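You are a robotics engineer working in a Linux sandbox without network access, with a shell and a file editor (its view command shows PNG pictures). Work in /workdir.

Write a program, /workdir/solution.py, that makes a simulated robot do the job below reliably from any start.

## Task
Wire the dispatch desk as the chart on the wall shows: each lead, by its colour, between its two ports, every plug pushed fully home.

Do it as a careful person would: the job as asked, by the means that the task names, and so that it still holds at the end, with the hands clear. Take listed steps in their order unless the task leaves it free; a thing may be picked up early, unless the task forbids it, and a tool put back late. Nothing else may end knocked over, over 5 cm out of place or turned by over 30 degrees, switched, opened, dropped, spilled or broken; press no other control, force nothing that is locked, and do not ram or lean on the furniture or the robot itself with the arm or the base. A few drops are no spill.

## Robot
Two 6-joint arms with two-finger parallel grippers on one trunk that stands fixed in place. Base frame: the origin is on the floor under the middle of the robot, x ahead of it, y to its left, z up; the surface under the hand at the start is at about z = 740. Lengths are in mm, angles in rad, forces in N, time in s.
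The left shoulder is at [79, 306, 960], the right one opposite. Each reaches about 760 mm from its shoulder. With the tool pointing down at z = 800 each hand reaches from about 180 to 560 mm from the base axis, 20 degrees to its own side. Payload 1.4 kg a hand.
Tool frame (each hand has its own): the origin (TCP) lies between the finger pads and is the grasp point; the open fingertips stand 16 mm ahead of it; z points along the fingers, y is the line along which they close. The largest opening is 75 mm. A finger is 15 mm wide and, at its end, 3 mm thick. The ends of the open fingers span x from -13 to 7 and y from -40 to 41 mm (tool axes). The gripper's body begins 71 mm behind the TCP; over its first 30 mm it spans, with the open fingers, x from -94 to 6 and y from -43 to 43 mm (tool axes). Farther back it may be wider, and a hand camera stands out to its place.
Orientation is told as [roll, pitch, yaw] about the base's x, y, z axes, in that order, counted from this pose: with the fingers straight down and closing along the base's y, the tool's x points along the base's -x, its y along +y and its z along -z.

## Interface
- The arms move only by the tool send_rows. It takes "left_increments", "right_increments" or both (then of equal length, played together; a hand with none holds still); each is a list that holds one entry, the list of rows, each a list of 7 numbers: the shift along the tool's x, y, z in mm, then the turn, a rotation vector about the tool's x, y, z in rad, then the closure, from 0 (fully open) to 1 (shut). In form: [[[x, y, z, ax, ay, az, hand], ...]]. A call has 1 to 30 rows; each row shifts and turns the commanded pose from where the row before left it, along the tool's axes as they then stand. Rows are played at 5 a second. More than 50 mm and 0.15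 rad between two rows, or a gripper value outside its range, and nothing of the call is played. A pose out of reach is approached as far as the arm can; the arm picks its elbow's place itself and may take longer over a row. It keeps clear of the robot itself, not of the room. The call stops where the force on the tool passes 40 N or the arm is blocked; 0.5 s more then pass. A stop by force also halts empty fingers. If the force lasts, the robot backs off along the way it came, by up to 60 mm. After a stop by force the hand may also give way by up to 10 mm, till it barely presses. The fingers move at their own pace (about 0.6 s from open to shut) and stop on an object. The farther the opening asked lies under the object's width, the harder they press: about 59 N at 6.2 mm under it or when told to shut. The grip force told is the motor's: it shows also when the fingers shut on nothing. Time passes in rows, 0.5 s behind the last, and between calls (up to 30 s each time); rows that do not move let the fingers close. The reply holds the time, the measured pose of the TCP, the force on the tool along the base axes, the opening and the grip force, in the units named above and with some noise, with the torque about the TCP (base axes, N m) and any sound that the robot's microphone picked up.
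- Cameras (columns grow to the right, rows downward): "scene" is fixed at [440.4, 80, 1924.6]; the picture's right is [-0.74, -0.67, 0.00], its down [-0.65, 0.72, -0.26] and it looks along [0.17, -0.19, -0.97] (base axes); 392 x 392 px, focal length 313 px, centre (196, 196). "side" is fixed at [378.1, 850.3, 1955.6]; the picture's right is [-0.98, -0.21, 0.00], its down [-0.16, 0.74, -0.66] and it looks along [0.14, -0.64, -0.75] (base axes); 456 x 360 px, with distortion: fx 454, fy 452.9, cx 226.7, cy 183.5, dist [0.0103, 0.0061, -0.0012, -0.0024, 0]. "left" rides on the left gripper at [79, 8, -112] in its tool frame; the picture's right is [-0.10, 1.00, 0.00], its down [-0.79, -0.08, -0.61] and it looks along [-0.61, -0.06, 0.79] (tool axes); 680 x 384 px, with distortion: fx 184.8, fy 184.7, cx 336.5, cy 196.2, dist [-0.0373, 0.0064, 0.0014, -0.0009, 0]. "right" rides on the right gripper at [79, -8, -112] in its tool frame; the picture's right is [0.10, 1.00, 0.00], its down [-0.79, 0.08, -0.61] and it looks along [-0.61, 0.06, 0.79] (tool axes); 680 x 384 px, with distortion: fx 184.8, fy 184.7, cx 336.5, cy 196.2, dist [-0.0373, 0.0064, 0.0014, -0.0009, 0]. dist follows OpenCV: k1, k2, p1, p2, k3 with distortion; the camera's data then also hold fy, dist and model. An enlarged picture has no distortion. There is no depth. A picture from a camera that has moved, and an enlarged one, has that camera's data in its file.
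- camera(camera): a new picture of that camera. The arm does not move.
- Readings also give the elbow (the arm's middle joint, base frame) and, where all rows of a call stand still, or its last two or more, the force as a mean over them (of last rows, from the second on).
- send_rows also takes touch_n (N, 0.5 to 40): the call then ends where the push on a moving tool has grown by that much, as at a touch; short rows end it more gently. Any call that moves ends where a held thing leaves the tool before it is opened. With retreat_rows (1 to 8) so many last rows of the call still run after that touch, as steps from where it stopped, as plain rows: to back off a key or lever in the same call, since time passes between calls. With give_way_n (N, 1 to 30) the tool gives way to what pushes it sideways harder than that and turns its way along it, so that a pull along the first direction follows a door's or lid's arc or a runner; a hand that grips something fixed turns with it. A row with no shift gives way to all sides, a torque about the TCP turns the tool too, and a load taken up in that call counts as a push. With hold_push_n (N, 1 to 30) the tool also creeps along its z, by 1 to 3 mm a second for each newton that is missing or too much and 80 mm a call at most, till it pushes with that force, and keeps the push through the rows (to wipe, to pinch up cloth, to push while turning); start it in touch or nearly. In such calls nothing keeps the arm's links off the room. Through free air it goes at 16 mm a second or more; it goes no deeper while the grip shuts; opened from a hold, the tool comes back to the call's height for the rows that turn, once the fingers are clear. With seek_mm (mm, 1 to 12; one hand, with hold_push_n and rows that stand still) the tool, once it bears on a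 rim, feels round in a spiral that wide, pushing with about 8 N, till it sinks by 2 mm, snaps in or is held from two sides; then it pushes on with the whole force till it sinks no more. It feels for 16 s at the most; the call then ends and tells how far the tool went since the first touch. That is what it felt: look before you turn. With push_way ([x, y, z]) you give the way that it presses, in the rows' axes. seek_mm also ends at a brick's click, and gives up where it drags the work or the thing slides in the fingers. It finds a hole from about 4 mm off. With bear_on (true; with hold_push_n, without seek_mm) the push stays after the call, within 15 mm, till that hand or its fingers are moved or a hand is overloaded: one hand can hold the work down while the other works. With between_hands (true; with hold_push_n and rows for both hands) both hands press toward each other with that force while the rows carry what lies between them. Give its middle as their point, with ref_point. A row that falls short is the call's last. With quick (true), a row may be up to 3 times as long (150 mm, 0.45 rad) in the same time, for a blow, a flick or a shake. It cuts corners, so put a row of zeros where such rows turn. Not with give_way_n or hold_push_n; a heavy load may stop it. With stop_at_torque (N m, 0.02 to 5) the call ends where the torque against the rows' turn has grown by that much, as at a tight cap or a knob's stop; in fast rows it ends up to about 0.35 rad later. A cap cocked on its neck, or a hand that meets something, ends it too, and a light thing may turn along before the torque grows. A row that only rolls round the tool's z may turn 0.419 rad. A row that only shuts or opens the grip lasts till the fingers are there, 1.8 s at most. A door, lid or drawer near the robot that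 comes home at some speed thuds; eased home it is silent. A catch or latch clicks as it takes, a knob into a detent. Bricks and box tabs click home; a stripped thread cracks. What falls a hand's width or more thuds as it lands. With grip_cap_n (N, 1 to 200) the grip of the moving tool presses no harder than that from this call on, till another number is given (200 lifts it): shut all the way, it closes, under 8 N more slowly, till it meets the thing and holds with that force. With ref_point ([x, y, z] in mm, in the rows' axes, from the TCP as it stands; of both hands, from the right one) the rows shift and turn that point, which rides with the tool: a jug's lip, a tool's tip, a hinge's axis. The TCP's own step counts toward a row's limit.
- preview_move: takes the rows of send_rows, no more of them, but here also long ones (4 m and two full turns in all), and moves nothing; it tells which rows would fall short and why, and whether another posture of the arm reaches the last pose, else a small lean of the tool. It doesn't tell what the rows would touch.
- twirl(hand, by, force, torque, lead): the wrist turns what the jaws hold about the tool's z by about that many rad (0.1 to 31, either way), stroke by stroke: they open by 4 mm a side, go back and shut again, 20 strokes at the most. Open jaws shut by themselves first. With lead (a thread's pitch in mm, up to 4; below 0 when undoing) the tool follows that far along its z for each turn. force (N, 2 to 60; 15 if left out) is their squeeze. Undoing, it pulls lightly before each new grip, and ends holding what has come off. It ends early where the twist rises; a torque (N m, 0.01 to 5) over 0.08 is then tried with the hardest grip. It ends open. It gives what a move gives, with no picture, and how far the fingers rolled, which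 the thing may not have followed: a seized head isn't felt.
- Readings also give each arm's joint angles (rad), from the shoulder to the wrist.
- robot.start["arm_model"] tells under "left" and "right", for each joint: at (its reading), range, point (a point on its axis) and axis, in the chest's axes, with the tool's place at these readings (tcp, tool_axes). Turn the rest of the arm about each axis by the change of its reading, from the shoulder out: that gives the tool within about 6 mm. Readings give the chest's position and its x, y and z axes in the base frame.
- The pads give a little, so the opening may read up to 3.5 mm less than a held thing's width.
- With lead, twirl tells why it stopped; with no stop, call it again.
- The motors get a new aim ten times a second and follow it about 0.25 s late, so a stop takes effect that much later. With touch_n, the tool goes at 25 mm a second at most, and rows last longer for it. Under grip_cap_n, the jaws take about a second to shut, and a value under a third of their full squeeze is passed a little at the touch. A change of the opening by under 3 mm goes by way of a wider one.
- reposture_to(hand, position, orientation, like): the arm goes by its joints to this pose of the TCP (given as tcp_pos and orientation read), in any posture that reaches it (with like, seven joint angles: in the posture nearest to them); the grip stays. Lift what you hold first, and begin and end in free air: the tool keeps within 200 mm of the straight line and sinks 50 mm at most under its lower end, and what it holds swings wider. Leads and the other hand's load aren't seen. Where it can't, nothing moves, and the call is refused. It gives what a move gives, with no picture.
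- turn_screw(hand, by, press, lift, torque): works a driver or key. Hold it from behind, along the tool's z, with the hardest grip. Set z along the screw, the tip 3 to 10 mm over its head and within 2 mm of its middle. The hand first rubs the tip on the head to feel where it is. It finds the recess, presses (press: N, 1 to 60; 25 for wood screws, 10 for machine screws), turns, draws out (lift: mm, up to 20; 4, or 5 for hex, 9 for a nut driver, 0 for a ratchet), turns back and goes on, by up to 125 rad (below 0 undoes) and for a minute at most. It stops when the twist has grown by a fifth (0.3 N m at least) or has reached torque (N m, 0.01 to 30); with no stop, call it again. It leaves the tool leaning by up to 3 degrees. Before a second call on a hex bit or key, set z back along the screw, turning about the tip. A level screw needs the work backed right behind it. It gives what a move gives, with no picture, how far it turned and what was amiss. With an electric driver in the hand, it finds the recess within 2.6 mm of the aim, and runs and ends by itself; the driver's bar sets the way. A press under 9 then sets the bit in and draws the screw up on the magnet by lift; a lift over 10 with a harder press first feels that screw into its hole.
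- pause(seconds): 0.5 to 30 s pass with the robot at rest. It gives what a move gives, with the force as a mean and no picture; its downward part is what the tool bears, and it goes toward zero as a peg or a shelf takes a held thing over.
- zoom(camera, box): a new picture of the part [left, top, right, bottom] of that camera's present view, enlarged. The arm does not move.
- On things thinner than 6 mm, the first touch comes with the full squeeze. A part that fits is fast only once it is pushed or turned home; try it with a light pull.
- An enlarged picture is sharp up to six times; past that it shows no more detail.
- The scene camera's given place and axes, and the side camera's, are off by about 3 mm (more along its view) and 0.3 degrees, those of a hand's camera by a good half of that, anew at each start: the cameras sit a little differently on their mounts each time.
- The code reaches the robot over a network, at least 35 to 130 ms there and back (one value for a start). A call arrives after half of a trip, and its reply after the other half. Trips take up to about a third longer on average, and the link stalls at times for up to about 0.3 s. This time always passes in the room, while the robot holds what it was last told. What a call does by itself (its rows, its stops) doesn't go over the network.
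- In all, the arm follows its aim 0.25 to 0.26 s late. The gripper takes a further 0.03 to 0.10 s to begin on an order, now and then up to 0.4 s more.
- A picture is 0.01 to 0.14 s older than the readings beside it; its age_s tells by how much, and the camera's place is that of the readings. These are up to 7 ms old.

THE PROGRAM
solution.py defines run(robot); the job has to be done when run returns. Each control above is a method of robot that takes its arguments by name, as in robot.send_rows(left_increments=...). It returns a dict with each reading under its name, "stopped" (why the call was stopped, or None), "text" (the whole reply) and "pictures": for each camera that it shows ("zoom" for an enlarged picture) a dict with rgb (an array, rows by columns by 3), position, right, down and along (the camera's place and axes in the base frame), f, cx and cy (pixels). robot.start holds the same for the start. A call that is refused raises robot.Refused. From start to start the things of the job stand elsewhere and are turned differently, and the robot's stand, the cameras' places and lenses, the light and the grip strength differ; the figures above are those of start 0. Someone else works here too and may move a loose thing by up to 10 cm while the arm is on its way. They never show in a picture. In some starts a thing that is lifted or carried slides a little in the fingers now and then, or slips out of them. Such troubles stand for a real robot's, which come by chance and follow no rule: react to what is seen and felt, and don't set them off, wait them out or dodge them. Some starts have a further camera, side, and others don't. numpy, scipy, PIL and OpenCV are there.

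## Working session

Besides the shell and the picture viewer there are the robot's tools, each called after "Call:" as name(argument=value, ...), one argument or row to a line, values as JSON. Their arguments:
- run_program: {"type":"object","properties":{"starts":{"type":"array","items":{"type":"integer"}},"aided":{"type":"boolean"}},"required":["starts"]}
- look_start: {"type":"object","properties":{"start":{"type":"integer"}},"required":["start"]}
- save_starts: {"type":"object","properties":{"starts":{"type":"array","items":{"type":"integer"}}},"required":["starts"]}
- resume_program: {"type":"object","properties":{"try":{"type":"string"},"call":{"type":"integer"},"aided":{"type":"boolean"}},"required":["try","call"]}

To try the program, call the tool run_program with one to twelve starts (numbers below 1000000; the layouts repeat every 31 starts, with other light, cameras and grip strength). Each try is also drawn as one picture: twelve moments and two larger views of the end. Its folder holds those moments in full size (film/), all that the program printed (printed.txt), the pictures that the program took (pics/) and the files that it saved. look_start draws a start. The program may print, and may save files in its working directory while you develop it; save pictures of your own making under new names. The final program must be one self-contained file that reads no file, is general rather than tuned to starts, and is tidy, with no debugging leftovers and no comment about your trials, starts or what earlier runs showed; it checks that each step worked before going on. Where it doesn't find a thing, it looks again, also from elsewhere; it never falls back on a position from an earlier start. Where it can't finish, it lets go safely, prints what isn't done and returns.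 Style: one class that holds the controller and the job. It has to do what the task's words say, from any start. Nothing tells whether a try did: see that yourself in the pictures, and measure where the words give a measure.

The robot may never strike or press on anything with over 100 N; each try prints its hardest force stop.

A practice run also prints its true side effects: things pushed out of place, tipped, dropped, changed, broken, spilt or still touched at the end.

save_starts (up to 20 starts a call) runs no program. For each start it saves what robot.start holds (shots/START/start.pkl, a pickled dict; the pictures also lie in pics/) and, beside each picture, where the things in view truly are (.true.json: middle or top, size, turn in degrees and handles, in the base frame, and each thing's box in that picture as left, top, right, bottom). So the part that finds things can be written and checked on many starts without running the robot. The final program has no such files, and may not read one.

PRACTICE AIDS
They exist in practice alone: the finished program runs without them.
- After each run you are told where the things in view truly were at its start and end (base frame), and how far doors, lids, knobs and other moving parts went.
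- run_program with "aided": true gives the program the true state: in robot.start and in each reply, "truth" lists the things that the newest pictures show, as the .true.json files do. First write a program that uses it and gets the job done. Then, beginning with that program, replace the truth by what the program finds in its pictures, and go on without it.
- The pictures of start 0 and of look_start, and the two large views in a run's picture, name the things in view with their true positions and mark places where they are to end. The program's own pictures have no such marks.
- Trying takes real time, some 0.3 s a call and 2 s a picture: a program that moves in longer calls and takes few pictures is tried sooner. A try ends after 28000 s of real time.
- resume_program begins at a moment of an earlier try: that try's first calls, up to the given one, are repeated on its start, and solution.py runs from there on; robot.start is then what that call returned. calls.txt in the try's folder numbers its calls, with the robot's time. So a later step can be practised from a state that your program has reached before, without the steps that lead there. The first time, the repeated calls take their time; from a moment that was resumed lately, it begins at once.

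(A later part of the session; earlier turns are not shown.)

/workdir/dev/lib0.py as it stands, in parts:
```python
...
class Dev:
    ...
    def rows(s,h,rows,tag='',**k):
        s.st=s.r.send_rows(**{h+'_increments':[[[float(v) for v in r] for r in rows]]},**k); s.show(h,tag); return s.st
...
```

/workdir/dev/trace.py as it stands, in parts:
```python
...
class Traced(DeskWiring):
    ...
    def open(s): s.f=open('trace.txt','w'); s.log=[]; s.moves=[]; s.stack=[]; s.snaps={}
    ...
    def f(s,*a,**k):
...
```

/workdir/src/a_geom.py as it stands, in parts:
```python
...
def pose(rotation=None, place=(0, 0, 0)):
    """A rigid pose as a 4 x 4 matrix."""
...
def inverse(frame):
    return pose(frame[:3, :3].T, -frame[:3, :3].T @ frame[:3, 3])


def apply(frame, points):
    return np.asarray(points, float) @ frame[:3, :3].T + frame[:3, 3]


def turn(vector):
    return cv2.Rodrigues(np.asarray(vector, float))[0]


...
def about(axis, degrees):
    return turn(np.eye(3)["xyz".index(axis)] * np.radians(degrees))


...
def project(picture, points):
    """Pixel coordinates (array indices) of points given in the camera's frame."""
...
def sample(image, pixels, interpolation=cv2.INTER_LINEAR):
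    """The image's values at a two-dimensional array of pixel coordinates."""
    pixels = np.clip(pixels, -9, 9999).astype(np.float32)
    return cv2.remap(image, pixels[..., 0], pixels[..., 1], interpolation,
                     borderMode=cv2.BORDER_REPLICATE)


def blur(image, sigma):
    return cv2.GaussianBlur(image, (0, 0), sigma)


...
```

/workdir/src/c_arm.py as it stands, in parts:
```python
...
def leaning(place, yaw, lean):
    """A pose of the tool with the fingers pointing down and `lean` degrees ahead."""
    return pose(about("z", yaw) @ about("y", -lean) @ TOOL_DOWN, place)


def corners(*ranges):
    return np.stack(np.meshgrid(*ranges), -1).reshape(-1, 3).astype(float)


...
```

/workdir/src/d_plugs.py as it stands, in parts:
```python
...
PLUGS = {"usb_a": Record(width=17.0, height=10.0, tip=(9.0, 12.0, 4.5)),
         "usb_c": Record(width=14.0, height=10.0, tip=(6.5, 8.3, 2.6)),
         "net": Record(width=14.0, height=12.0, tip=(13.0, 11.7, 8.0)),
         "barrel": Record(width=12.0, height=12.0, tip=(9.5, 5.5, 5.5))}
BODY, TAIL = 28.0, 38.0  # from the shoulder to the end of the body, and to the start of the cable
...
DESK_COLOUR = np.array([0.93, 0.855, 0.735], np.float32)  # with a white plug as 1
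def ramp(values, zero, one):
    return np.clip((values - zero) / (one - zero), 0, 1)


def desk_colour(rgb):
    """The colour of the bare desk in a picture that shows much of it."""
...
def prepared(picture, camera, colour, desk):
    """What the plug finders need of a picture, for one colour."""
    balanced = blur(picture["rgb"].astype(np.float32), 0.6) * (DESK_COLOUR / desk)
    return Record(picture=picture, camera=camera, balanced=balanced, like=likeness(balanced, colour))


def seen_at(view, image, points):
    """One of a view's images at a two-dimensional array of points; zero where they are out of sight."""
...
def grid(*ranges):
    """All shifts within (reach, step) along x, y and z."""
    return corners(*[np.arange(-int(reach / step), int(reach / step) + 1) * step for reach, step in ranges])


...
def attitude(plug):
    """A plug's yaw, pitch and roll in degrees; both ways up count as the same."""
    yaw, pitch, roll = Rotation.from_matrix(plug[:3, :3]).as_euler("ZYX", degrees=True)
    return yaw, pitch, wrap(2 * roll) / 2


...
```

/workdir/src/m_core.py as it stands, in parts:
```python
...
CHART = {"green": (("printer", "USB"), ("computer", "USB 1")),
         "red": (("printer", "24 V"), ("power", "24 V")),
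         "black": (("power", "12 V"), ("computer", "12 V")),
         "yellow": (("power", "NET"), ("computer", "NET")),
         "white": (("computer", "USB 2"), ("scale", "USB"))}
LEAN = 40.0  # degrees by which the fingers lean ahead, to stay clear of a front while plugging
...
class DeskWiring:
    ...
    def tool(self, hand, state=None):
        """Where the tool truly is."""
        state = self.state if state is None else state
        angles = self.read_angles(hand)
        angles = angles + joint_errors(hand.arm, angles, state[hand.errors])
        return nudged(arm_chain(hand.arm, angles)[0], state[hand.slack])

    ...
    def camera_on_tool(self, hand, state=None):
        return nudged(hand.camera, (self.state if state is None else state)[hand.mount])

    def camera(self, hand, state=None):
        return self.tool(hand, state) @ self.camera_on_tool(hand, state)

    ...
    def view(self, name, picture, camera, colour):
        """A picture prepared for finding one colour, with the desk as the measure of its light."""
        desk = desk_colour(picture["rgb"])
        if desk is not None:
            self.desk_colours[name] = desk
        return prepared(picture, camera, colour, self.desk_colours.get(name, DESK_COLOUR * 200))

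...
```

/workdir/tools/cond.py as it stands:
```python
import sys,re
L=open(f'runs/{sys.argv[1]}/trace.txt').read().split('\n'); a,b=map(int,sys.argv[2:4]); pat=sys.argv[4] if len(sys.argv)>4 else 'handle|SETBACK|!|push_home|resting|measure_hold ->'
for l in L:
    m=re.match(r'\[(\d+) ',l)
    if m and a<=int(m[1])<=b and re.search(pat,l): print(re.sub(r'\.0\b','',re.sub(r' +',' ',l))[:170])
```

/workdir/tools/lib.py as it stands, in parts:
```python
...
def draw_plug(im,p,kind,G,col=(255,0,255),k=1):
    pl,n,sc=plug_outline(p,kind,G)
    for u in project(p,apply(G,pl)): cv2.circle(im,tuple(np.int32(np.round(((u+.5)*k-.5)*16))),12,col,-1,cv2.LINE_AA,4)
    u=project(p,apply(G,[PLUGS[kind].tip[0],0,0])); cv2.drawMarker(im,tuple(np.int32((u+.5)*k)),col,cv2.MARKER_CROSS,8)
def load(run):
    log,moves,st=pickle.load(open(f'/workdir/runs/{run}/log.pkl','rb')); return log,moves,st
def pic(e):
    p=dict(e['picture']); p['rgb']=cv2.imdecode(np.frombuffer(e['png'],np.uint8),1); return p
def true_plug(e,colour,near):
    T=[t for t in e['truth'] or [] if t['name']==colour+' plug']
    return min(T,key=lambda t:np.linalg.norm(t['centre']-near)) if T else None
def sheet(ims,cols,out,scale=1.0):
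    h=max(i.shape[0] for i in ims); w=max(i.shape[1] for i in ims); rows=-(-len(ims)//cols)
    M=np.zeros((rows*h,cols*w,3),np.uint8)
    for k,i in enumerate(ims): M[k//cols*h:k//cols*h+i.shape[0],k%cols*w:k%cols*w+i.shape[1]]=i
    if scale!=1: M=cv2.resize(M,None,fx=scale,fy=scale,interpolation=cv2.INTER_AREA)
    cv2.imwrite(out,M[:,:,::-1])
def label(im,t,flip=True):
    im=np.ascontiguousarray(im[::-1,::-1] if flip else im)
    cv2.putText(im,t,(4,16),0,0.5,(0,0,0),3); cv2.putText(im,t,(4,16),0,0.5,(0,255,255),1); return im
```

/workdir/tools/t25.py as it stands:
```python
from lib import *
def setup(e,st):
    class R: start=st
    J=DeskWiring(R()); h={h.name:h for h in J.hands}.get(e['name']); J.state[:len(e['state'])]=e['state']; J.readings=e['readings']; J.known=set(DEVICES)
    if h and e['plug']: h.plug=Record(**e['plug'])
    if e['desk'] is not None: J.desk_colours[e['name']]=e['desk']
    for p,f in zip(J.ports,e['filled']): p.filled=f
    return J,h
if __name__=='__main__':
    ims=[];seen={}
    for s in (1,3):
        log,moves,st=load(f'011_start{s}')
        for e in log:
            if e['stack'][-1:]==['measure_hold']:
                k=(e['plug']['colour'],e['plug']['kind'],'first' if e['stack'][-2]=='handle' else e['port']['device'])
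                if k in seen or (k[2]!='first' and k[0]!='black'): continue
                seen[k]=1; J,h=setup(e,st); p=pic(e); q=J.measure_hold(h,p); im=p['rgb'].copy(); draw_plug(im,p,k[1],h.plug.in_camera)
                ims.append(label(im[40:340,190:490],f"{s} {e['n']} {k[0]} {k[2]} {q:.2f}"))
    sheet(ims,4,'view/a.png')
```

View /workdir/view/a.png

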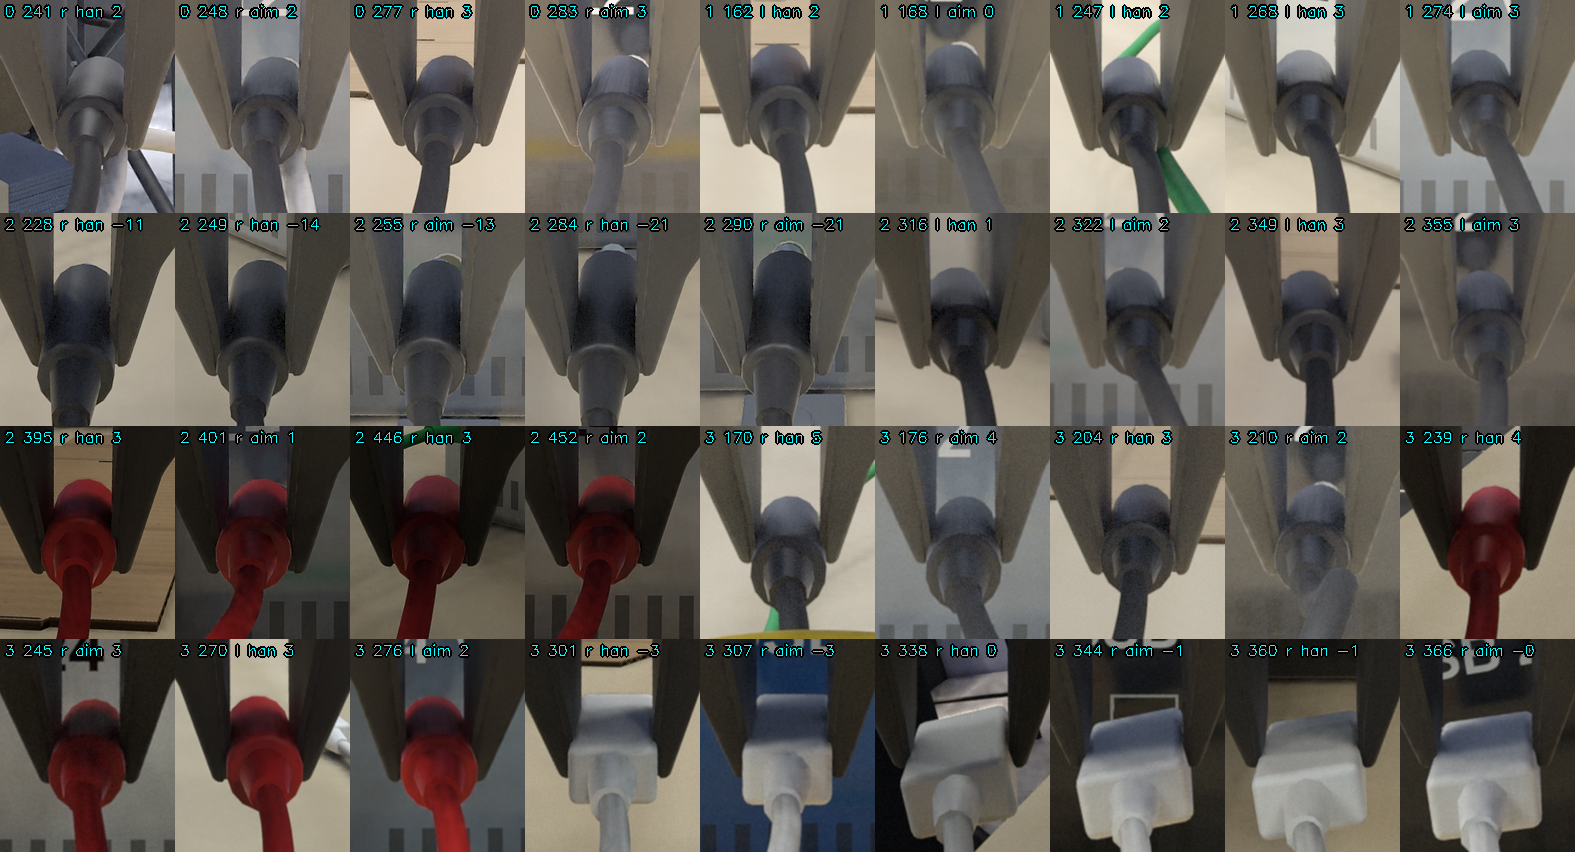

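```bash
cd /workdir && cat > tools/mkheld011.py <<'EOF'
from t25 import *
for s in range(4):
    run=f'011_start{s}'; log,moves,st=load(run); out=[]; first=None; cnt={}
    for e in log:
        if e['plug'] and e['stack'][-1]=='measure_hold':
            if e['stack'][-2]=='handle': first=e; k=0
            if first is None: continue
            k+=1; key=(e['plug']['colour'],e['plug']['kind'],e['name'])
            if k==1: cnt[key]=cnt.get(key,0)+1
            if k>2 or cnt[key]>3 or abs(e['readings'][e['name']+'_opening']+1.1-PLUGS[e['plug']['kind']].width)>0.9: continue
            J,h=setup(e,st); tp=true_plug(e,e['plug']['colour'],J.tool(h)[:3,3]); p=pic(e); d=desk_colour(p['rgb'])
            tool_pitch=attitude(J.tool(h)@inverse(leaning((0,0,0),0,LEAN)))[1]
            out.append(dict(run=run,n=e['n'],hand=h.name,colour=h.plug.colour,kind=h.plug.kind,picture=p,desk=d if d is not None else e['desk'],prior=first['plug']['in_camera'],camera=J.camera(h),cot=J.camera_on_tool(h),nominal=h.camera,true=90-tp['tilt']-tool_pitch,where=e['stack'][-2],grasp=first['n'],last=e['plug']['in_camera'],opening=e['readings'][h.name+'_opening']))
    pickle.dump(out,open(f'/workdir/cache/held_{run}.pkl','wb')); print(run,len(out))
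EOF
python tools/mkheld011.py
cat > /tmp/new.py <<'EOF'
@lru_cache(maxsize=None)
def body_rim(kind):
    """Points round the section of a plug's body, with their outward normals."""
    plug = PLUGS[kind]
    radius = plug.width / 2 if kind == "barrel" else 1.2
    angles = np.linspace(0, 2 * np.pi, 64, endpoint=False)
    ways = np.column_stack([0 * angles, np.cos(angles) * plug.width, np.sin(angles) * plug.height]) / 2
    ways /= np.maximum(np.abs(np.cos(angles)), np.abs(np.sin(angles)))[:, None]
    reach = np.array([0, plug.width / 2 - radius, plug.height / 2 - radius])
    core = np.clip(ways, -reach, reach)
    normals = (ways - core) / np.linalg.norm(ways - core, axis=1, keepdims=True)
    return core + radius * normals, normals


def rim_scores(view, plug, places, normals, shifts):
    """For each shift of a plug, in its own axes, how well these rim points lie on edges of its colour."""
    def step(image, way):
        inner, outer = (seen_at(view, image, apply(plug, places + side * way + shifts[:, None])) for side in (-1, 1))
        return inner - outer

    across, along = (np.linalg.norm(step(view.dim, 0.3 * way), axis=2) for way in (normals, np.cross(normals, (1, 0, 0))))
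    return np.mean((across - along) / (across + along + FLOOR) + WL * step(view.like, 0.7 * normals), axis=1)


def fit_held(view, kind, prior):
    """Finds a plug between the fingers: its rear face first, then its pitch by its front edge."""
    places, normals = body_rim(kind)
    view.dim = np.log(blur(view.balanced, view.picture["f"] / 1000) + 0.05)
    rear = (np.abs(places[:, 1]) > 3) & (normals[:, 2] < 0.8)
    shifts, options = grid((6, 2), (2.1, 0.3), (9, 0.3)), []
    for roll in (0,) if kind == "barrel" else (0, 6, -6, 12, -12):
        plug = prior @ pose(about("x", roll), (0.8 - BODY, 0, 0))
        scores = (rim_scores(view, plug, places[rear], normals[rear], shifts)
                  - np.linalg.norm(shifts / (50, 20, 50), axis=1) - abs(roll) / 150)
        options.append((scores.max(), plug @ pose(None, shifts[scores.argmax()])))
    rear_score, plug = max(options, key=lambda option: option[0])
    front = (normals[:, 2] > 0.7) & (np.abs(places[:, 1]) < PLUGS[kind].width / 2 - 1.8)
    shifts, ahead = grid((0, 1), (0.6, 0.3), (13, 0.15)), plug @ pose(None, (BODY - 1.6, 0, 0))
    eye = apply(inverse(plug), view.camera[:3, 3])
    shifts = shifts[shifts[:, 2] > 2.5 + BODY * (eye[2] - PLUGS[kind].height / 2) / eye[0]]
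    beyond = seen_at(view, view.like, apply(ahead, corners(0, range(-3, 4), np.arange(1, 6) + PLUGS[kind].height / 2) + shifts[:, None])).mean(1)
    scores = (rim_scores(view, ahead, places[front], normals[front], shifts) - WB * beyond
              - np.linalg.norm(shifts / (1, 10, WP), axis=1))
    _, left, up = shifts[scores.argmax()] / (BODY - 1.6)
    return Record(pose=plug @ pose(turn((0, -up, left))) @ pose(None, (BODY - 0.8, 0, 0)), rear=rear_score, front=scores.max())
FLOOR,WL,WB,WP=0.15,0.4,0.3,35
EOF
cat > tools/t30.py <<'EOF'
from lib import *
if 'fit_held' not in dir(): exec(open('/tmp/new.py').read())
C=[c for f in sorted(glob.glob('cache/held_%s*.pkl'%os.environ.get('R',''))) for c in pickle.load(open(f,'rb'))]
ims=[]; rows=[]; t0=time.time()
for c in C:
    p=c['picture']; v=prepared(p,np.eye(4),c['colour'],c['desk'] if c['desk'] is not None else DESK_COLOUR*200); f=fit_held(v,c['kind'],c['prior'])
    H=leaning((0,0,0),0,LEAN)@c['cot']@f.pose; err=attitude(H)[1]-c['true']; d=apply(inverse(c['prior'])@f.pose,(-19,0,0)); rows.append((c['colour'],err,*d,f.rear,f.front))
    if abs(err+(2 if c['kind']=='barrel' else 0))>4 or min(f.rear,f.front)<float(os.environ.get('Q',0.2)):
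        im=np.uint8(255*(p['rgb']/255)**(0.55 if c['colour']=='black' else 1)); draw_plug(im,p,c['kind'],f.pose)
        g=np.stack(np.meshgrid(np.arange(14,-14,-.16),np.arange(22,-14,-.16)),-1); pts=np.dstack([np.full(g.shape[:2],-28.),g])
        im=label(sample(im,project(p,apply(c['prior'],pts)),cv2.INTER_CUBIC),f"{c['run'][1:3]}.{c['run'][9:]} {c['n']} {c['true']:.0f} e{err:.0f}",False)
        cv2.putText(im,f"{f.rear:.2f} {f.front:.2f}",(4,218),0,0.5,(0,255,255),1); ims.append(im)
print((time.time()-t0)/len(C),len(C),len(ims))
for col in CHART:
    R=np.array([r[1:] for r in rows if r[0]==col])
    if len(R): print(col,len(R),'median',np.nanmedian(R,0).round(2),'mad',(1.48*np.nanmedian(abs(R-np.nanmedian(R,0)),0)).round(2))
if ims: sheet(ims[:45],9,'view/a.png')
EOF
python tools/t30.py
```

```text
011_start0 3
011_start1 9
011_start2 2
011_start3 23
0.6903192074068131 124 12
green 31 median [  0.63 -19.     0.3    0.35   0.93   1.13] mad [0.6  0.   0.44 0.85 0.06 0.12]
red 11 median [ -0.54 -19.     0.09   1.7    0.84   0.99] mad [1.55 0.   0.17 0.64 0.08 0.1 ]
black 33 median [ -0.97 -17.22   0.19   0.32   0.54   0.95] mad [1.55 2.64 0.47 1.36 0.2  0.21]
yellow 40 median [  0.46 -19.     0.6   -0.08   0.91   1.14] mad [1.18 0.98 0.44 0.63 0.06 0.08]
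white 9 median [  1.43 -21.     0.09   0.53   0.79   0.88] mad [0.36 5.92 0.11 1.74 0.28 0.25]
```

View /workdir/view/a.png

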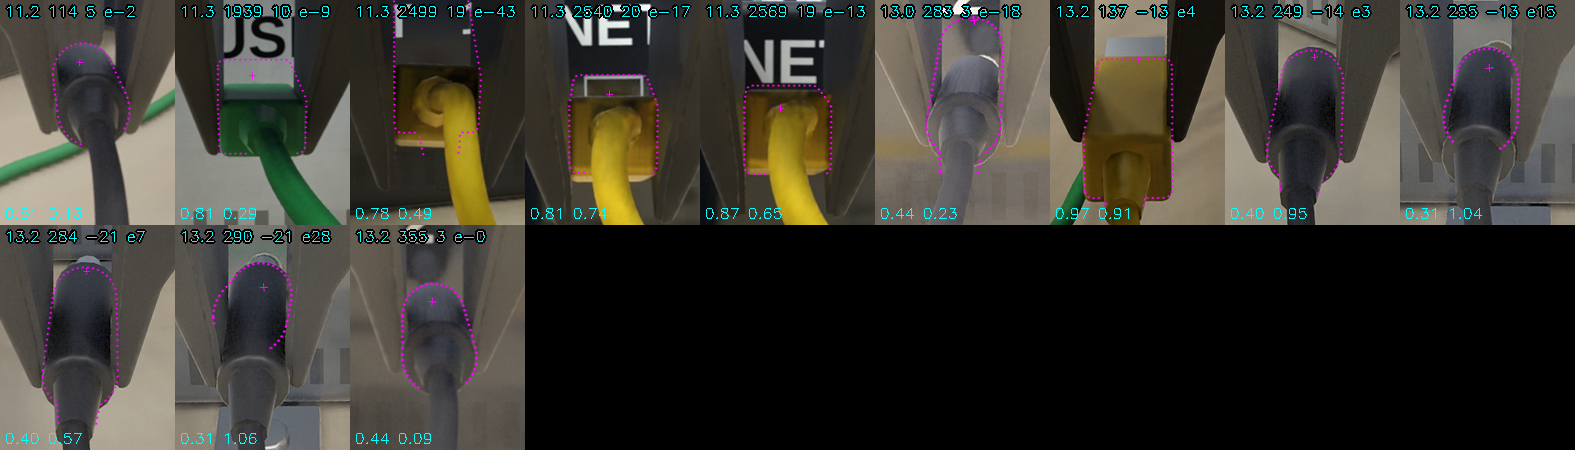

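```bash
cd /workdir && python - <<'EOF'
s=open('/tmp/new.py').read()
s=s[:s.index('def rim_scores')]+'''def rim_scores(view, plug, places, normals, shifts):
    """For each shift of a plug, in its own axes, how well these rim points lie on edges of its colour."""
    def beside(image, way):
        return [seen_at(view, image, apply(plug, places + side * way + shifts[:, None])) for side in (-1, 1)]

    across, along = (np.linalg.norm(np.subtract(*beside(view.shades, 0.3 * way)), axis=2)
                     for way in (normals, np.cross(normals, (1, 0, 0))))
    inside, outside = beside(view.like, 0.7 * normals)
    return np.mean((across - along) / (across + along + 0.15) * (0.6 + 0.4 * inside) + 0.4 * (inside - outside), 1)


def fit_held(view, colour, kind, prior):
    """Finds a plug between the fingers: its rear face first, then its pitch by its front edge."""
    (places, normals), size, length = body_rim(kind), PLUGS[kind], BODY - 1.6
    view.shades = np.log(blur(view.balanced, view.picture["f"] / 1000) + 0.05)
    if colour == "black":
        fingers = np.median(seen_at(view, view.shades, apply(prior, corners(-BODY, (-9, 9), range(6, 16)))[None])[0], 0)
        red, green, blue = np.moveaxis(view.shades - fingers, -1, 0)
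        view.like *= ramp(blue - red - KG * green, K0, K1)
    rear, front = np.abs(places[:, 1]) > 3, (normals[:, 2] > 0.7) & (np.abs(places[:, 1]) < size.width / 2 - 1.8)
    rear &= normals[:, 2] < TOP
    shifts, options = grid((6, 3), (1.5, 0.3), (9, 0.3)), []
    for roll in (0,) if kind == "barrel" else (0, 6, -6, 12, -12):
        face = prior @ pose(about("x", roll), (0.8 - BODY, 0, 0))
        scores = (rim_scores(view, face, places[rear], normals[rear], shifts)
                  - np.linalg.norm(shifts / (50, 20, 50), axis=1) - abs(roll) / 150)
        options.append((scores.max(), face @ pose(None, shifts[scores.argmax()])))
    quality, face = max(options, key=lambda option: option[0])
    eye, ahead = apply(inverse(face), view.camera[:3, 3]), face @ pose(None, (length, 0, 0))
    shifts = grid((0, 1), (0.6, 0.3), (13, 0.15))
    top_shown = shifts[:, 2] - length * (eye[2] - size.height / 2) / eye[0]
    beyond = corners(0, range(-3, 4), np.arange(1, 6) + size.height / 2) + shifts[:, None]
    scores = (rim_scores(view, ahead, places[front], normals[front], shifts)
              - 0.3 * seen_at(view, view.like, apply(ahead, beyond)).mean(1)
              - np.linalg.norm(shifts / (1, 10, 35), axis=1) - 0.2 * (top_shown < 2.5) - (top_shown < -1))
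    _, left, up = shifts[scores.argmax()] / length
    return Record(pose=face @ pose(turn((0, -up, left))) @ pose(None, (BODY - 0.8, 0, 0)), rear=quality, front=scores.max())
KG,K0,K1,TOP=eval(os.environ['P'])
'''
open('/tmp/new.py','w').write(s)
EOF
sed -i "s/fit_held(v,c\['kind'\]/fit_held(v,c['colour'],c['kind']/" tools/t30.py
P="0.15,0.02,0.1,0.8" Q=0.4 python tools/t30.py & P="0.15,0.02,0.1,2" Q=0.4 python tools/t30.py > /tmp/o2; wait; cat /tmp/o2;  P="0.15,0.02,0.1,0.8" Q=0.4 python tools/t30.py >/dev/null
```

```text
0.41579374574845834 124 15
green 31 median [  0.78 -19.     0.3    0.92   0.92   1.13] mad [0.89 0.   0.44 1.43 0.05 0.13]
red 11 median [ -0.82 -19.     0.21   1.29   0.83   0.99] mad [0.87 0.   0.31 0.86 0.1  0.12]
black 33 median [ -0.52 -19.     0.09   1.29   0.56   0.89] mad [1.47 0.01 0.41 1.51 0.11 0.32]
yellow 40 median [  0.72 -19.     0.6    0.14   0.9    1.14] mad [0.94 0.   0.44 0.68 0.05 0.08]
white 9 median [  1.36 -19.     0.17   0.53   0.78   0.65] mad [0.64 4.43 0.19 1.75 0.24 0.34]
0.5065982168720614 124 17
green 31 median [  0.51 -19.     0.3    0.39   0.89   1.13] mad [0.58 0.   0.44 0.89 0.05 0.13]
red 11 median [ -0.82 -19.01   0.21   1.29   0.79   0.99] mad [1.38 0.   0.31 1.13 0.09 0.12]
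black 33 median [ -0.52 -19.     0.09   1.13   0.56   0.89] mad [1.57 0.02 0.41 1.48 0.09 0.31]
yellow 40 median [  0.66 -19.     0.6    0.15   0.89   1.14] mad [0.75 0.   0.44 0.72 0.04 0.08]
white 9 median [  0.61 -19.     0.15   0.14   0.71   0.74] mad [1.12 4.44 0.22 0.69 0.28 0.25]
```

View /workdir/view/a.png

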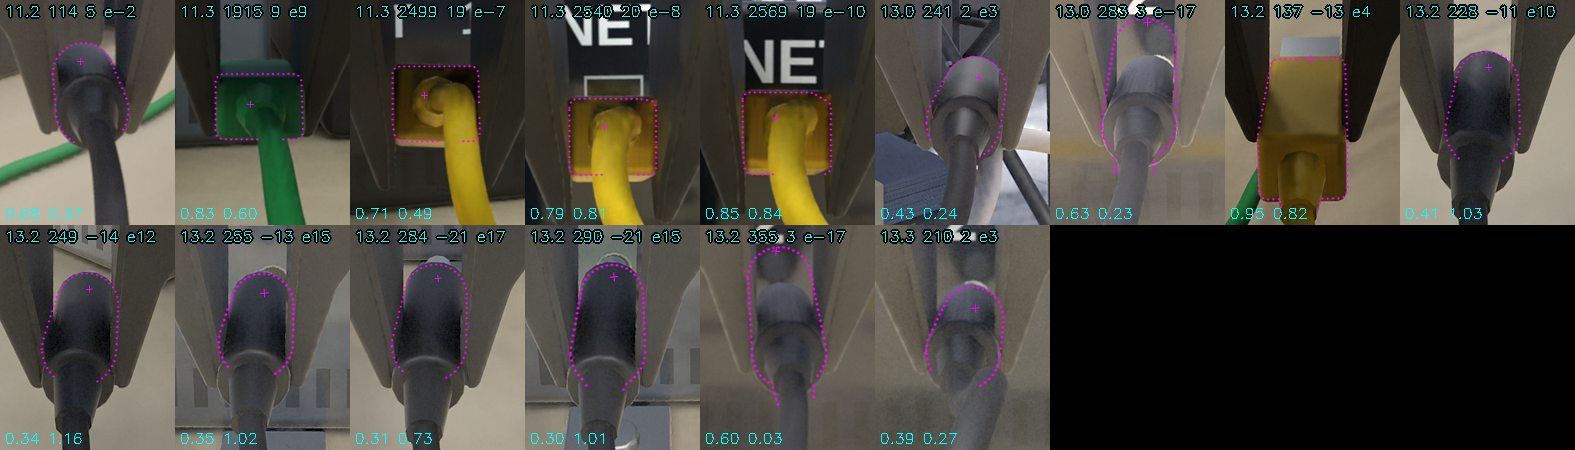

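```bash
cd /workdir && python - <<'EOF'
s=open('/tmp/new.py').read()
s=s[:s.index('def fit_held')]+'''def rear_faces(view, kind, prior):
    """The likeliest poses of a held plug's rear face, at different heights, each with its score."""
    places, normals = body_rim(kind)
    beside_cable, shifts = np.abs(places[:, 1]) > 3, grid((6, 3), (1.5, 0.3), (9, 0.3))
    rolls = np.array([0] if kind == "barrel" else [0, 6, -6, 12, -12])
    faces = [prior @ pose(about("x", roll), (0.8 - BODY, 0, 0)) for roll in rolls]
    scores = (np.array([rim_scores(view, face, places[beside_cable], normals[beside_cable], shifts) for face in faces])
              - np.linalg.norm(shifts[:, :2] / (50, 20), axis=1) - np.abs(rolls[:, None]) / 150)
    found = []
    for _ in range(4):
        face, shift = np.unravel_index(scores.argmax(), scores.shape)
        found.append((scores.max(), faces[face] @ pose(None, shifts[shift])))
        scores[:, np.abs(shifts[:, 2] - shifts[shift, 2]) < 1.7] = -1
    return found


def fit_held(view, kind, prior):
    """Finds a plug between the fingers: its place by its rear face, its pitch by its front edge."""
    (places, normals), size, length = body_rim(kind), PLUGS[kind], BODY - 1.6
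    view.shades = np.log(blur(view.balanced, view.picture["f"] / 1000) + 0.05)
    top = (normals[:, 2] > 0.7) & (np.abs(places[:, 1]) < size.width / 2 - 1.8)
    shifts, fits = grid((0, 1), (0.6, 0.3), (13, 0.15)), []
    beyond = corners(0, range(-3, 4), np.arange(1, 6) + size.height / 2) + shifts[:, None]
    for rear, face in rear_faces(view, kind, prior):
        eye, ahead = apply(inverse(face), view.camera[:3, 3]), face @ pose(None, (length, 0, 0))
        top_shown = shifts[:, 2] - length * (eye[2] - size.height / 2) / eye[0]
        front = (rim_scores(view, ahead, places[top], normals[top], shifts) - 0.25 * (top_shown < 1.5) - (top_shown < -1)
                 - 0.3 * seen_at(view, view.like, apply(ahead, beyond)).mean(1))
        slid = (inverse(prior) @ face)[2, 3] + shifts[:, 2] / 3
        scores = front + rear - np.linalg.norm(shifts / (1, 10, 45), axis=1) - np.abs(slid) / 25
        _, left, up = shifts[scores.argmax()] / length
        fits.append(Record(pose=face @ pose(turn((0, -up, left))) @ pose(None, (BODY - 0.8, 0, 0)),
                           score=scores.max(), rear=rear, front=front[scores.argmax()]))
    return max(fits, key=lambda fit: fit.score)
'''
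open('/tmp/new.py','w').write(s)
EOF
Q=0.4 python tools/t30.py
```

```text
Traceback (most recent call last):
  File "/workdir/tools/t30.py", line 6, in <module>
    p=c['picture']; v=prepared(p,np.eye(4),c['colour'],c['desk'] if c['desk'] is not None else DESK_COLOUR*200); f=fit_held(v,c['colour'],c['kind'],c['prior'])
                                                                                                                   ~~~~~~~~^^^^^^^^^^^^^^^^^^^^^^^^^^^^^^^^^^^^
TypeError: fit_held() takes 3 positional arguments but 4 were given
```

View /workdir/view/a.png

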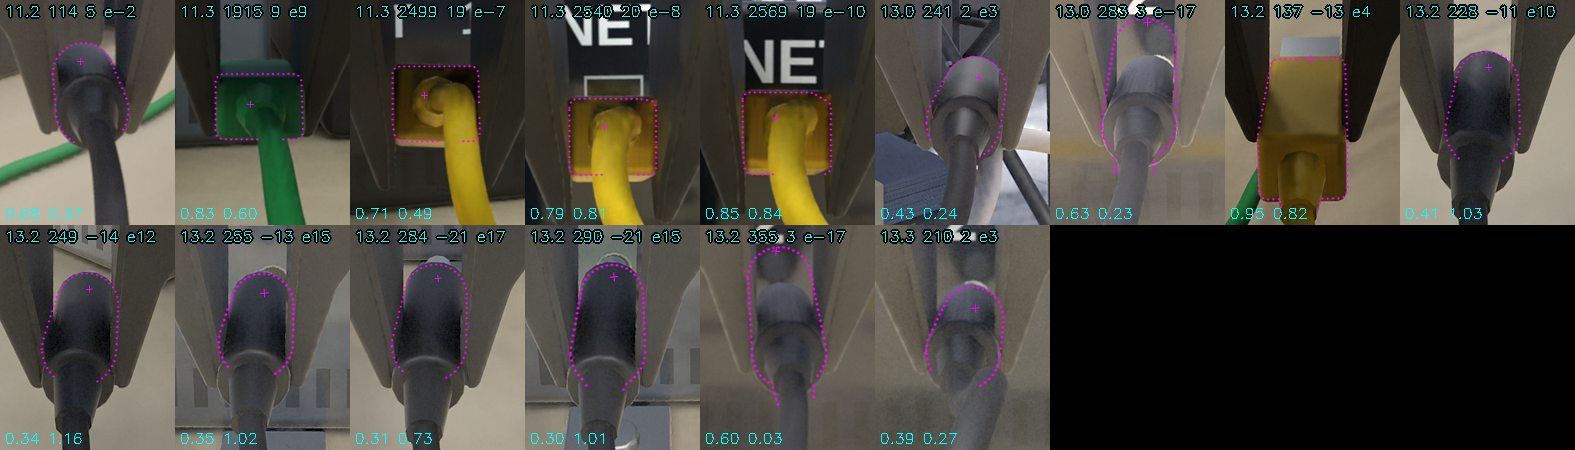

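```bash
cd /workdir && sed -i "s/fit_held(v,c\['colour'\],/fit_held(v,/" tools/t30.py && Q=0.4 python tools/t30.py; python tools/cond.py 013_start2 128 137 . ; python tools/cond.py 013_start2 217 284 'lying|grip|measure|aim|feed|press -> F [0-9]'
```

```text
0.5320477793293614 124 19
green 31 median [  0.74 -19.     0.3    0.39   0.91   1.15] mad [0.65 0.   0.44 0.89 0.04 0.12]
red 11 median [ -0.84 -19.     0.3    1.27   0.79   1.02] mad [1.4  0.   0.89 1.71 0.07 0.13]
black 33 median [ -0.7  -19.     0.09   0.23   0.5    0.91] mad [1.75 0.34 0.31 1.13 0.17 0.32]
yellow 40 median [  0.56 -19.     0.6   -0.07   0.9    1.15] mad [0.74 0.   0.44 0.62 0.04 0.08]
white 9 median [  0.08 -19.     0.15   0.14   0.61   0.89] mad [1.9  4.44 0.22 1.66 0.23 0.35]
[128 210] survey -> [1.3 5.5] 193 458 
[128 210] search_from_above -> yellow (net 313 -210 -92 m0.88),(net 317 84 87 m0.76),(net 314 -209 -93 m0.91),(net 317 84 88 m0.76) 
[128 210] next_grasp -> 2 
[128 210] handle yellow power ('right', 40, 0, 19, 0) 37 [317. 84.] 87
[130 218] look_at_lying -> net 0.97 [314.7 74.2 750.3] [91. 1. 0.] TRUE [326, 77, 746] yaw 89 tilt 90 
[135 224] grip -> 0 13.3 z 5.2 [-0.3, -0.2, 0.7] 
[137 226] measure_hold -> 0.97 [ 22.6 2. -10.1 -0.2 -11.8 0.8] 
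[137 226] resting_place -> [327. 60. 746.] [80. 0. 0.] cpu 1.8
[219 349] look_at_lying -> barrel 0.86 [353.8 90.1 747.1] [90. 11. 5.] TRUE [364, 80, 746] yaw 88 tilt 90 
[226 358] grip -> 0 10.4 z -0.4 [-0.4, -0.9, 2.8] 
[228 360] measure_hold -> 0.96 [ 19.8 1.7 -6.4 0.3 -13. 0.1] 
[233 370] grip -> 22.4 22.3 z -1 [0.8, -0.5, 0.7] 
[240 386] look_at_lying -> barrel 0.87 [383.8 80.6 750.7] [62. 13. 2.] TRUE [394, 74, 746] yaw 59 tilt 90 
[247 395] grip -> 0 10.7 z 0.2 [-0.3, -0.7, 0.4] 
[249 397] measure_hold -> 0.96 [ 25.3 1.5 -5. 0.2 -14.6 -0.4] 
[255 406] measure_hold -> 0.9 [33.2 1.9 -7.2 -0.7 -2.2 -0.2] 
[262 414] aim -> [0. 0. 0.] [-2.5 1.4 3.1] [-0.8, 0.7, -1] TRUE [437, 76, 782] yaw 0 tilt 102 
[267 420] feed -> [ 8.6 0. -3.9] [-1.9, -1.8, 0.2] TRUE [448, 75, 776] yaw 0 tilt 100 
[268 421] press -> F 5 [11.6 -0.4 -2.8] [-0.1 -0.2 -0.5] [-3.3, 1.4, 1] TRUE [449, 75, 776] yaw 0 tilt 101 
[269 422] press -> F 8 [11.9 -1.4 -3.9] [-0.3 -0.1 -0.3] [-8.2, 0.7, 3.6] TRUE [450, 75, 776] yaw 0 tilt 101 
[270 423] press -> F 11 [13.6 -1.6 -4. ] [-0.4 -0.3 -0.3] [-7.9, 3.5, 6.2] TRUE [450, 75, 776] yaw 0 tilt 101 
[271 424] press -> F 13 [14.5 -2. -4.3] [-0.6 -0.2 -0.4] [-10, 2.4, 9] TRUE [451, 75, 776] yaw 0 tilt 101 
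[272 425] press -> F 15 [14.9 -2.5 -5.4] [-0.6 -0.3 -0.3] [-13.9, 0.9, 11.4] TRUE [451, 75, 775] yaw 0 tilt 102 
[273 425] press -> F 17 [15.8 -3.1 -6.8] [-0.6 -0.3 -0.3] [-18, 0.4, 12.4] TRUE [451, 75, 775] yaw 0 tilt 104 
[274 426] press -> F 19 [16.2 -3.3 -7.6] [-0.6 -0.3 -0.3] [-18.7, -2.6, 15.7] TRUE [452, 75, 774] yaw 0 tilt 105 
[275 427] press -> F 21 [17.1 -3.8 -9.4] [-0.2 -0.5 -0.1] [-19.2, 1.9, 17.1] TRUE [452, 75, 773] yaw -1 tilt 109 
[276 428] press -> F 0 [13.2 -0. -7.7] [ 0.2 -0. 0.7] [-2.1, -0.5, 3.5] TRUE [452, 75, 773] yaw -1 tilt 108 
[284 436] measure_hold -> 0.92 [ 23.8 1.4 -2.3 -0.8 -21.2 -0.1] 
```

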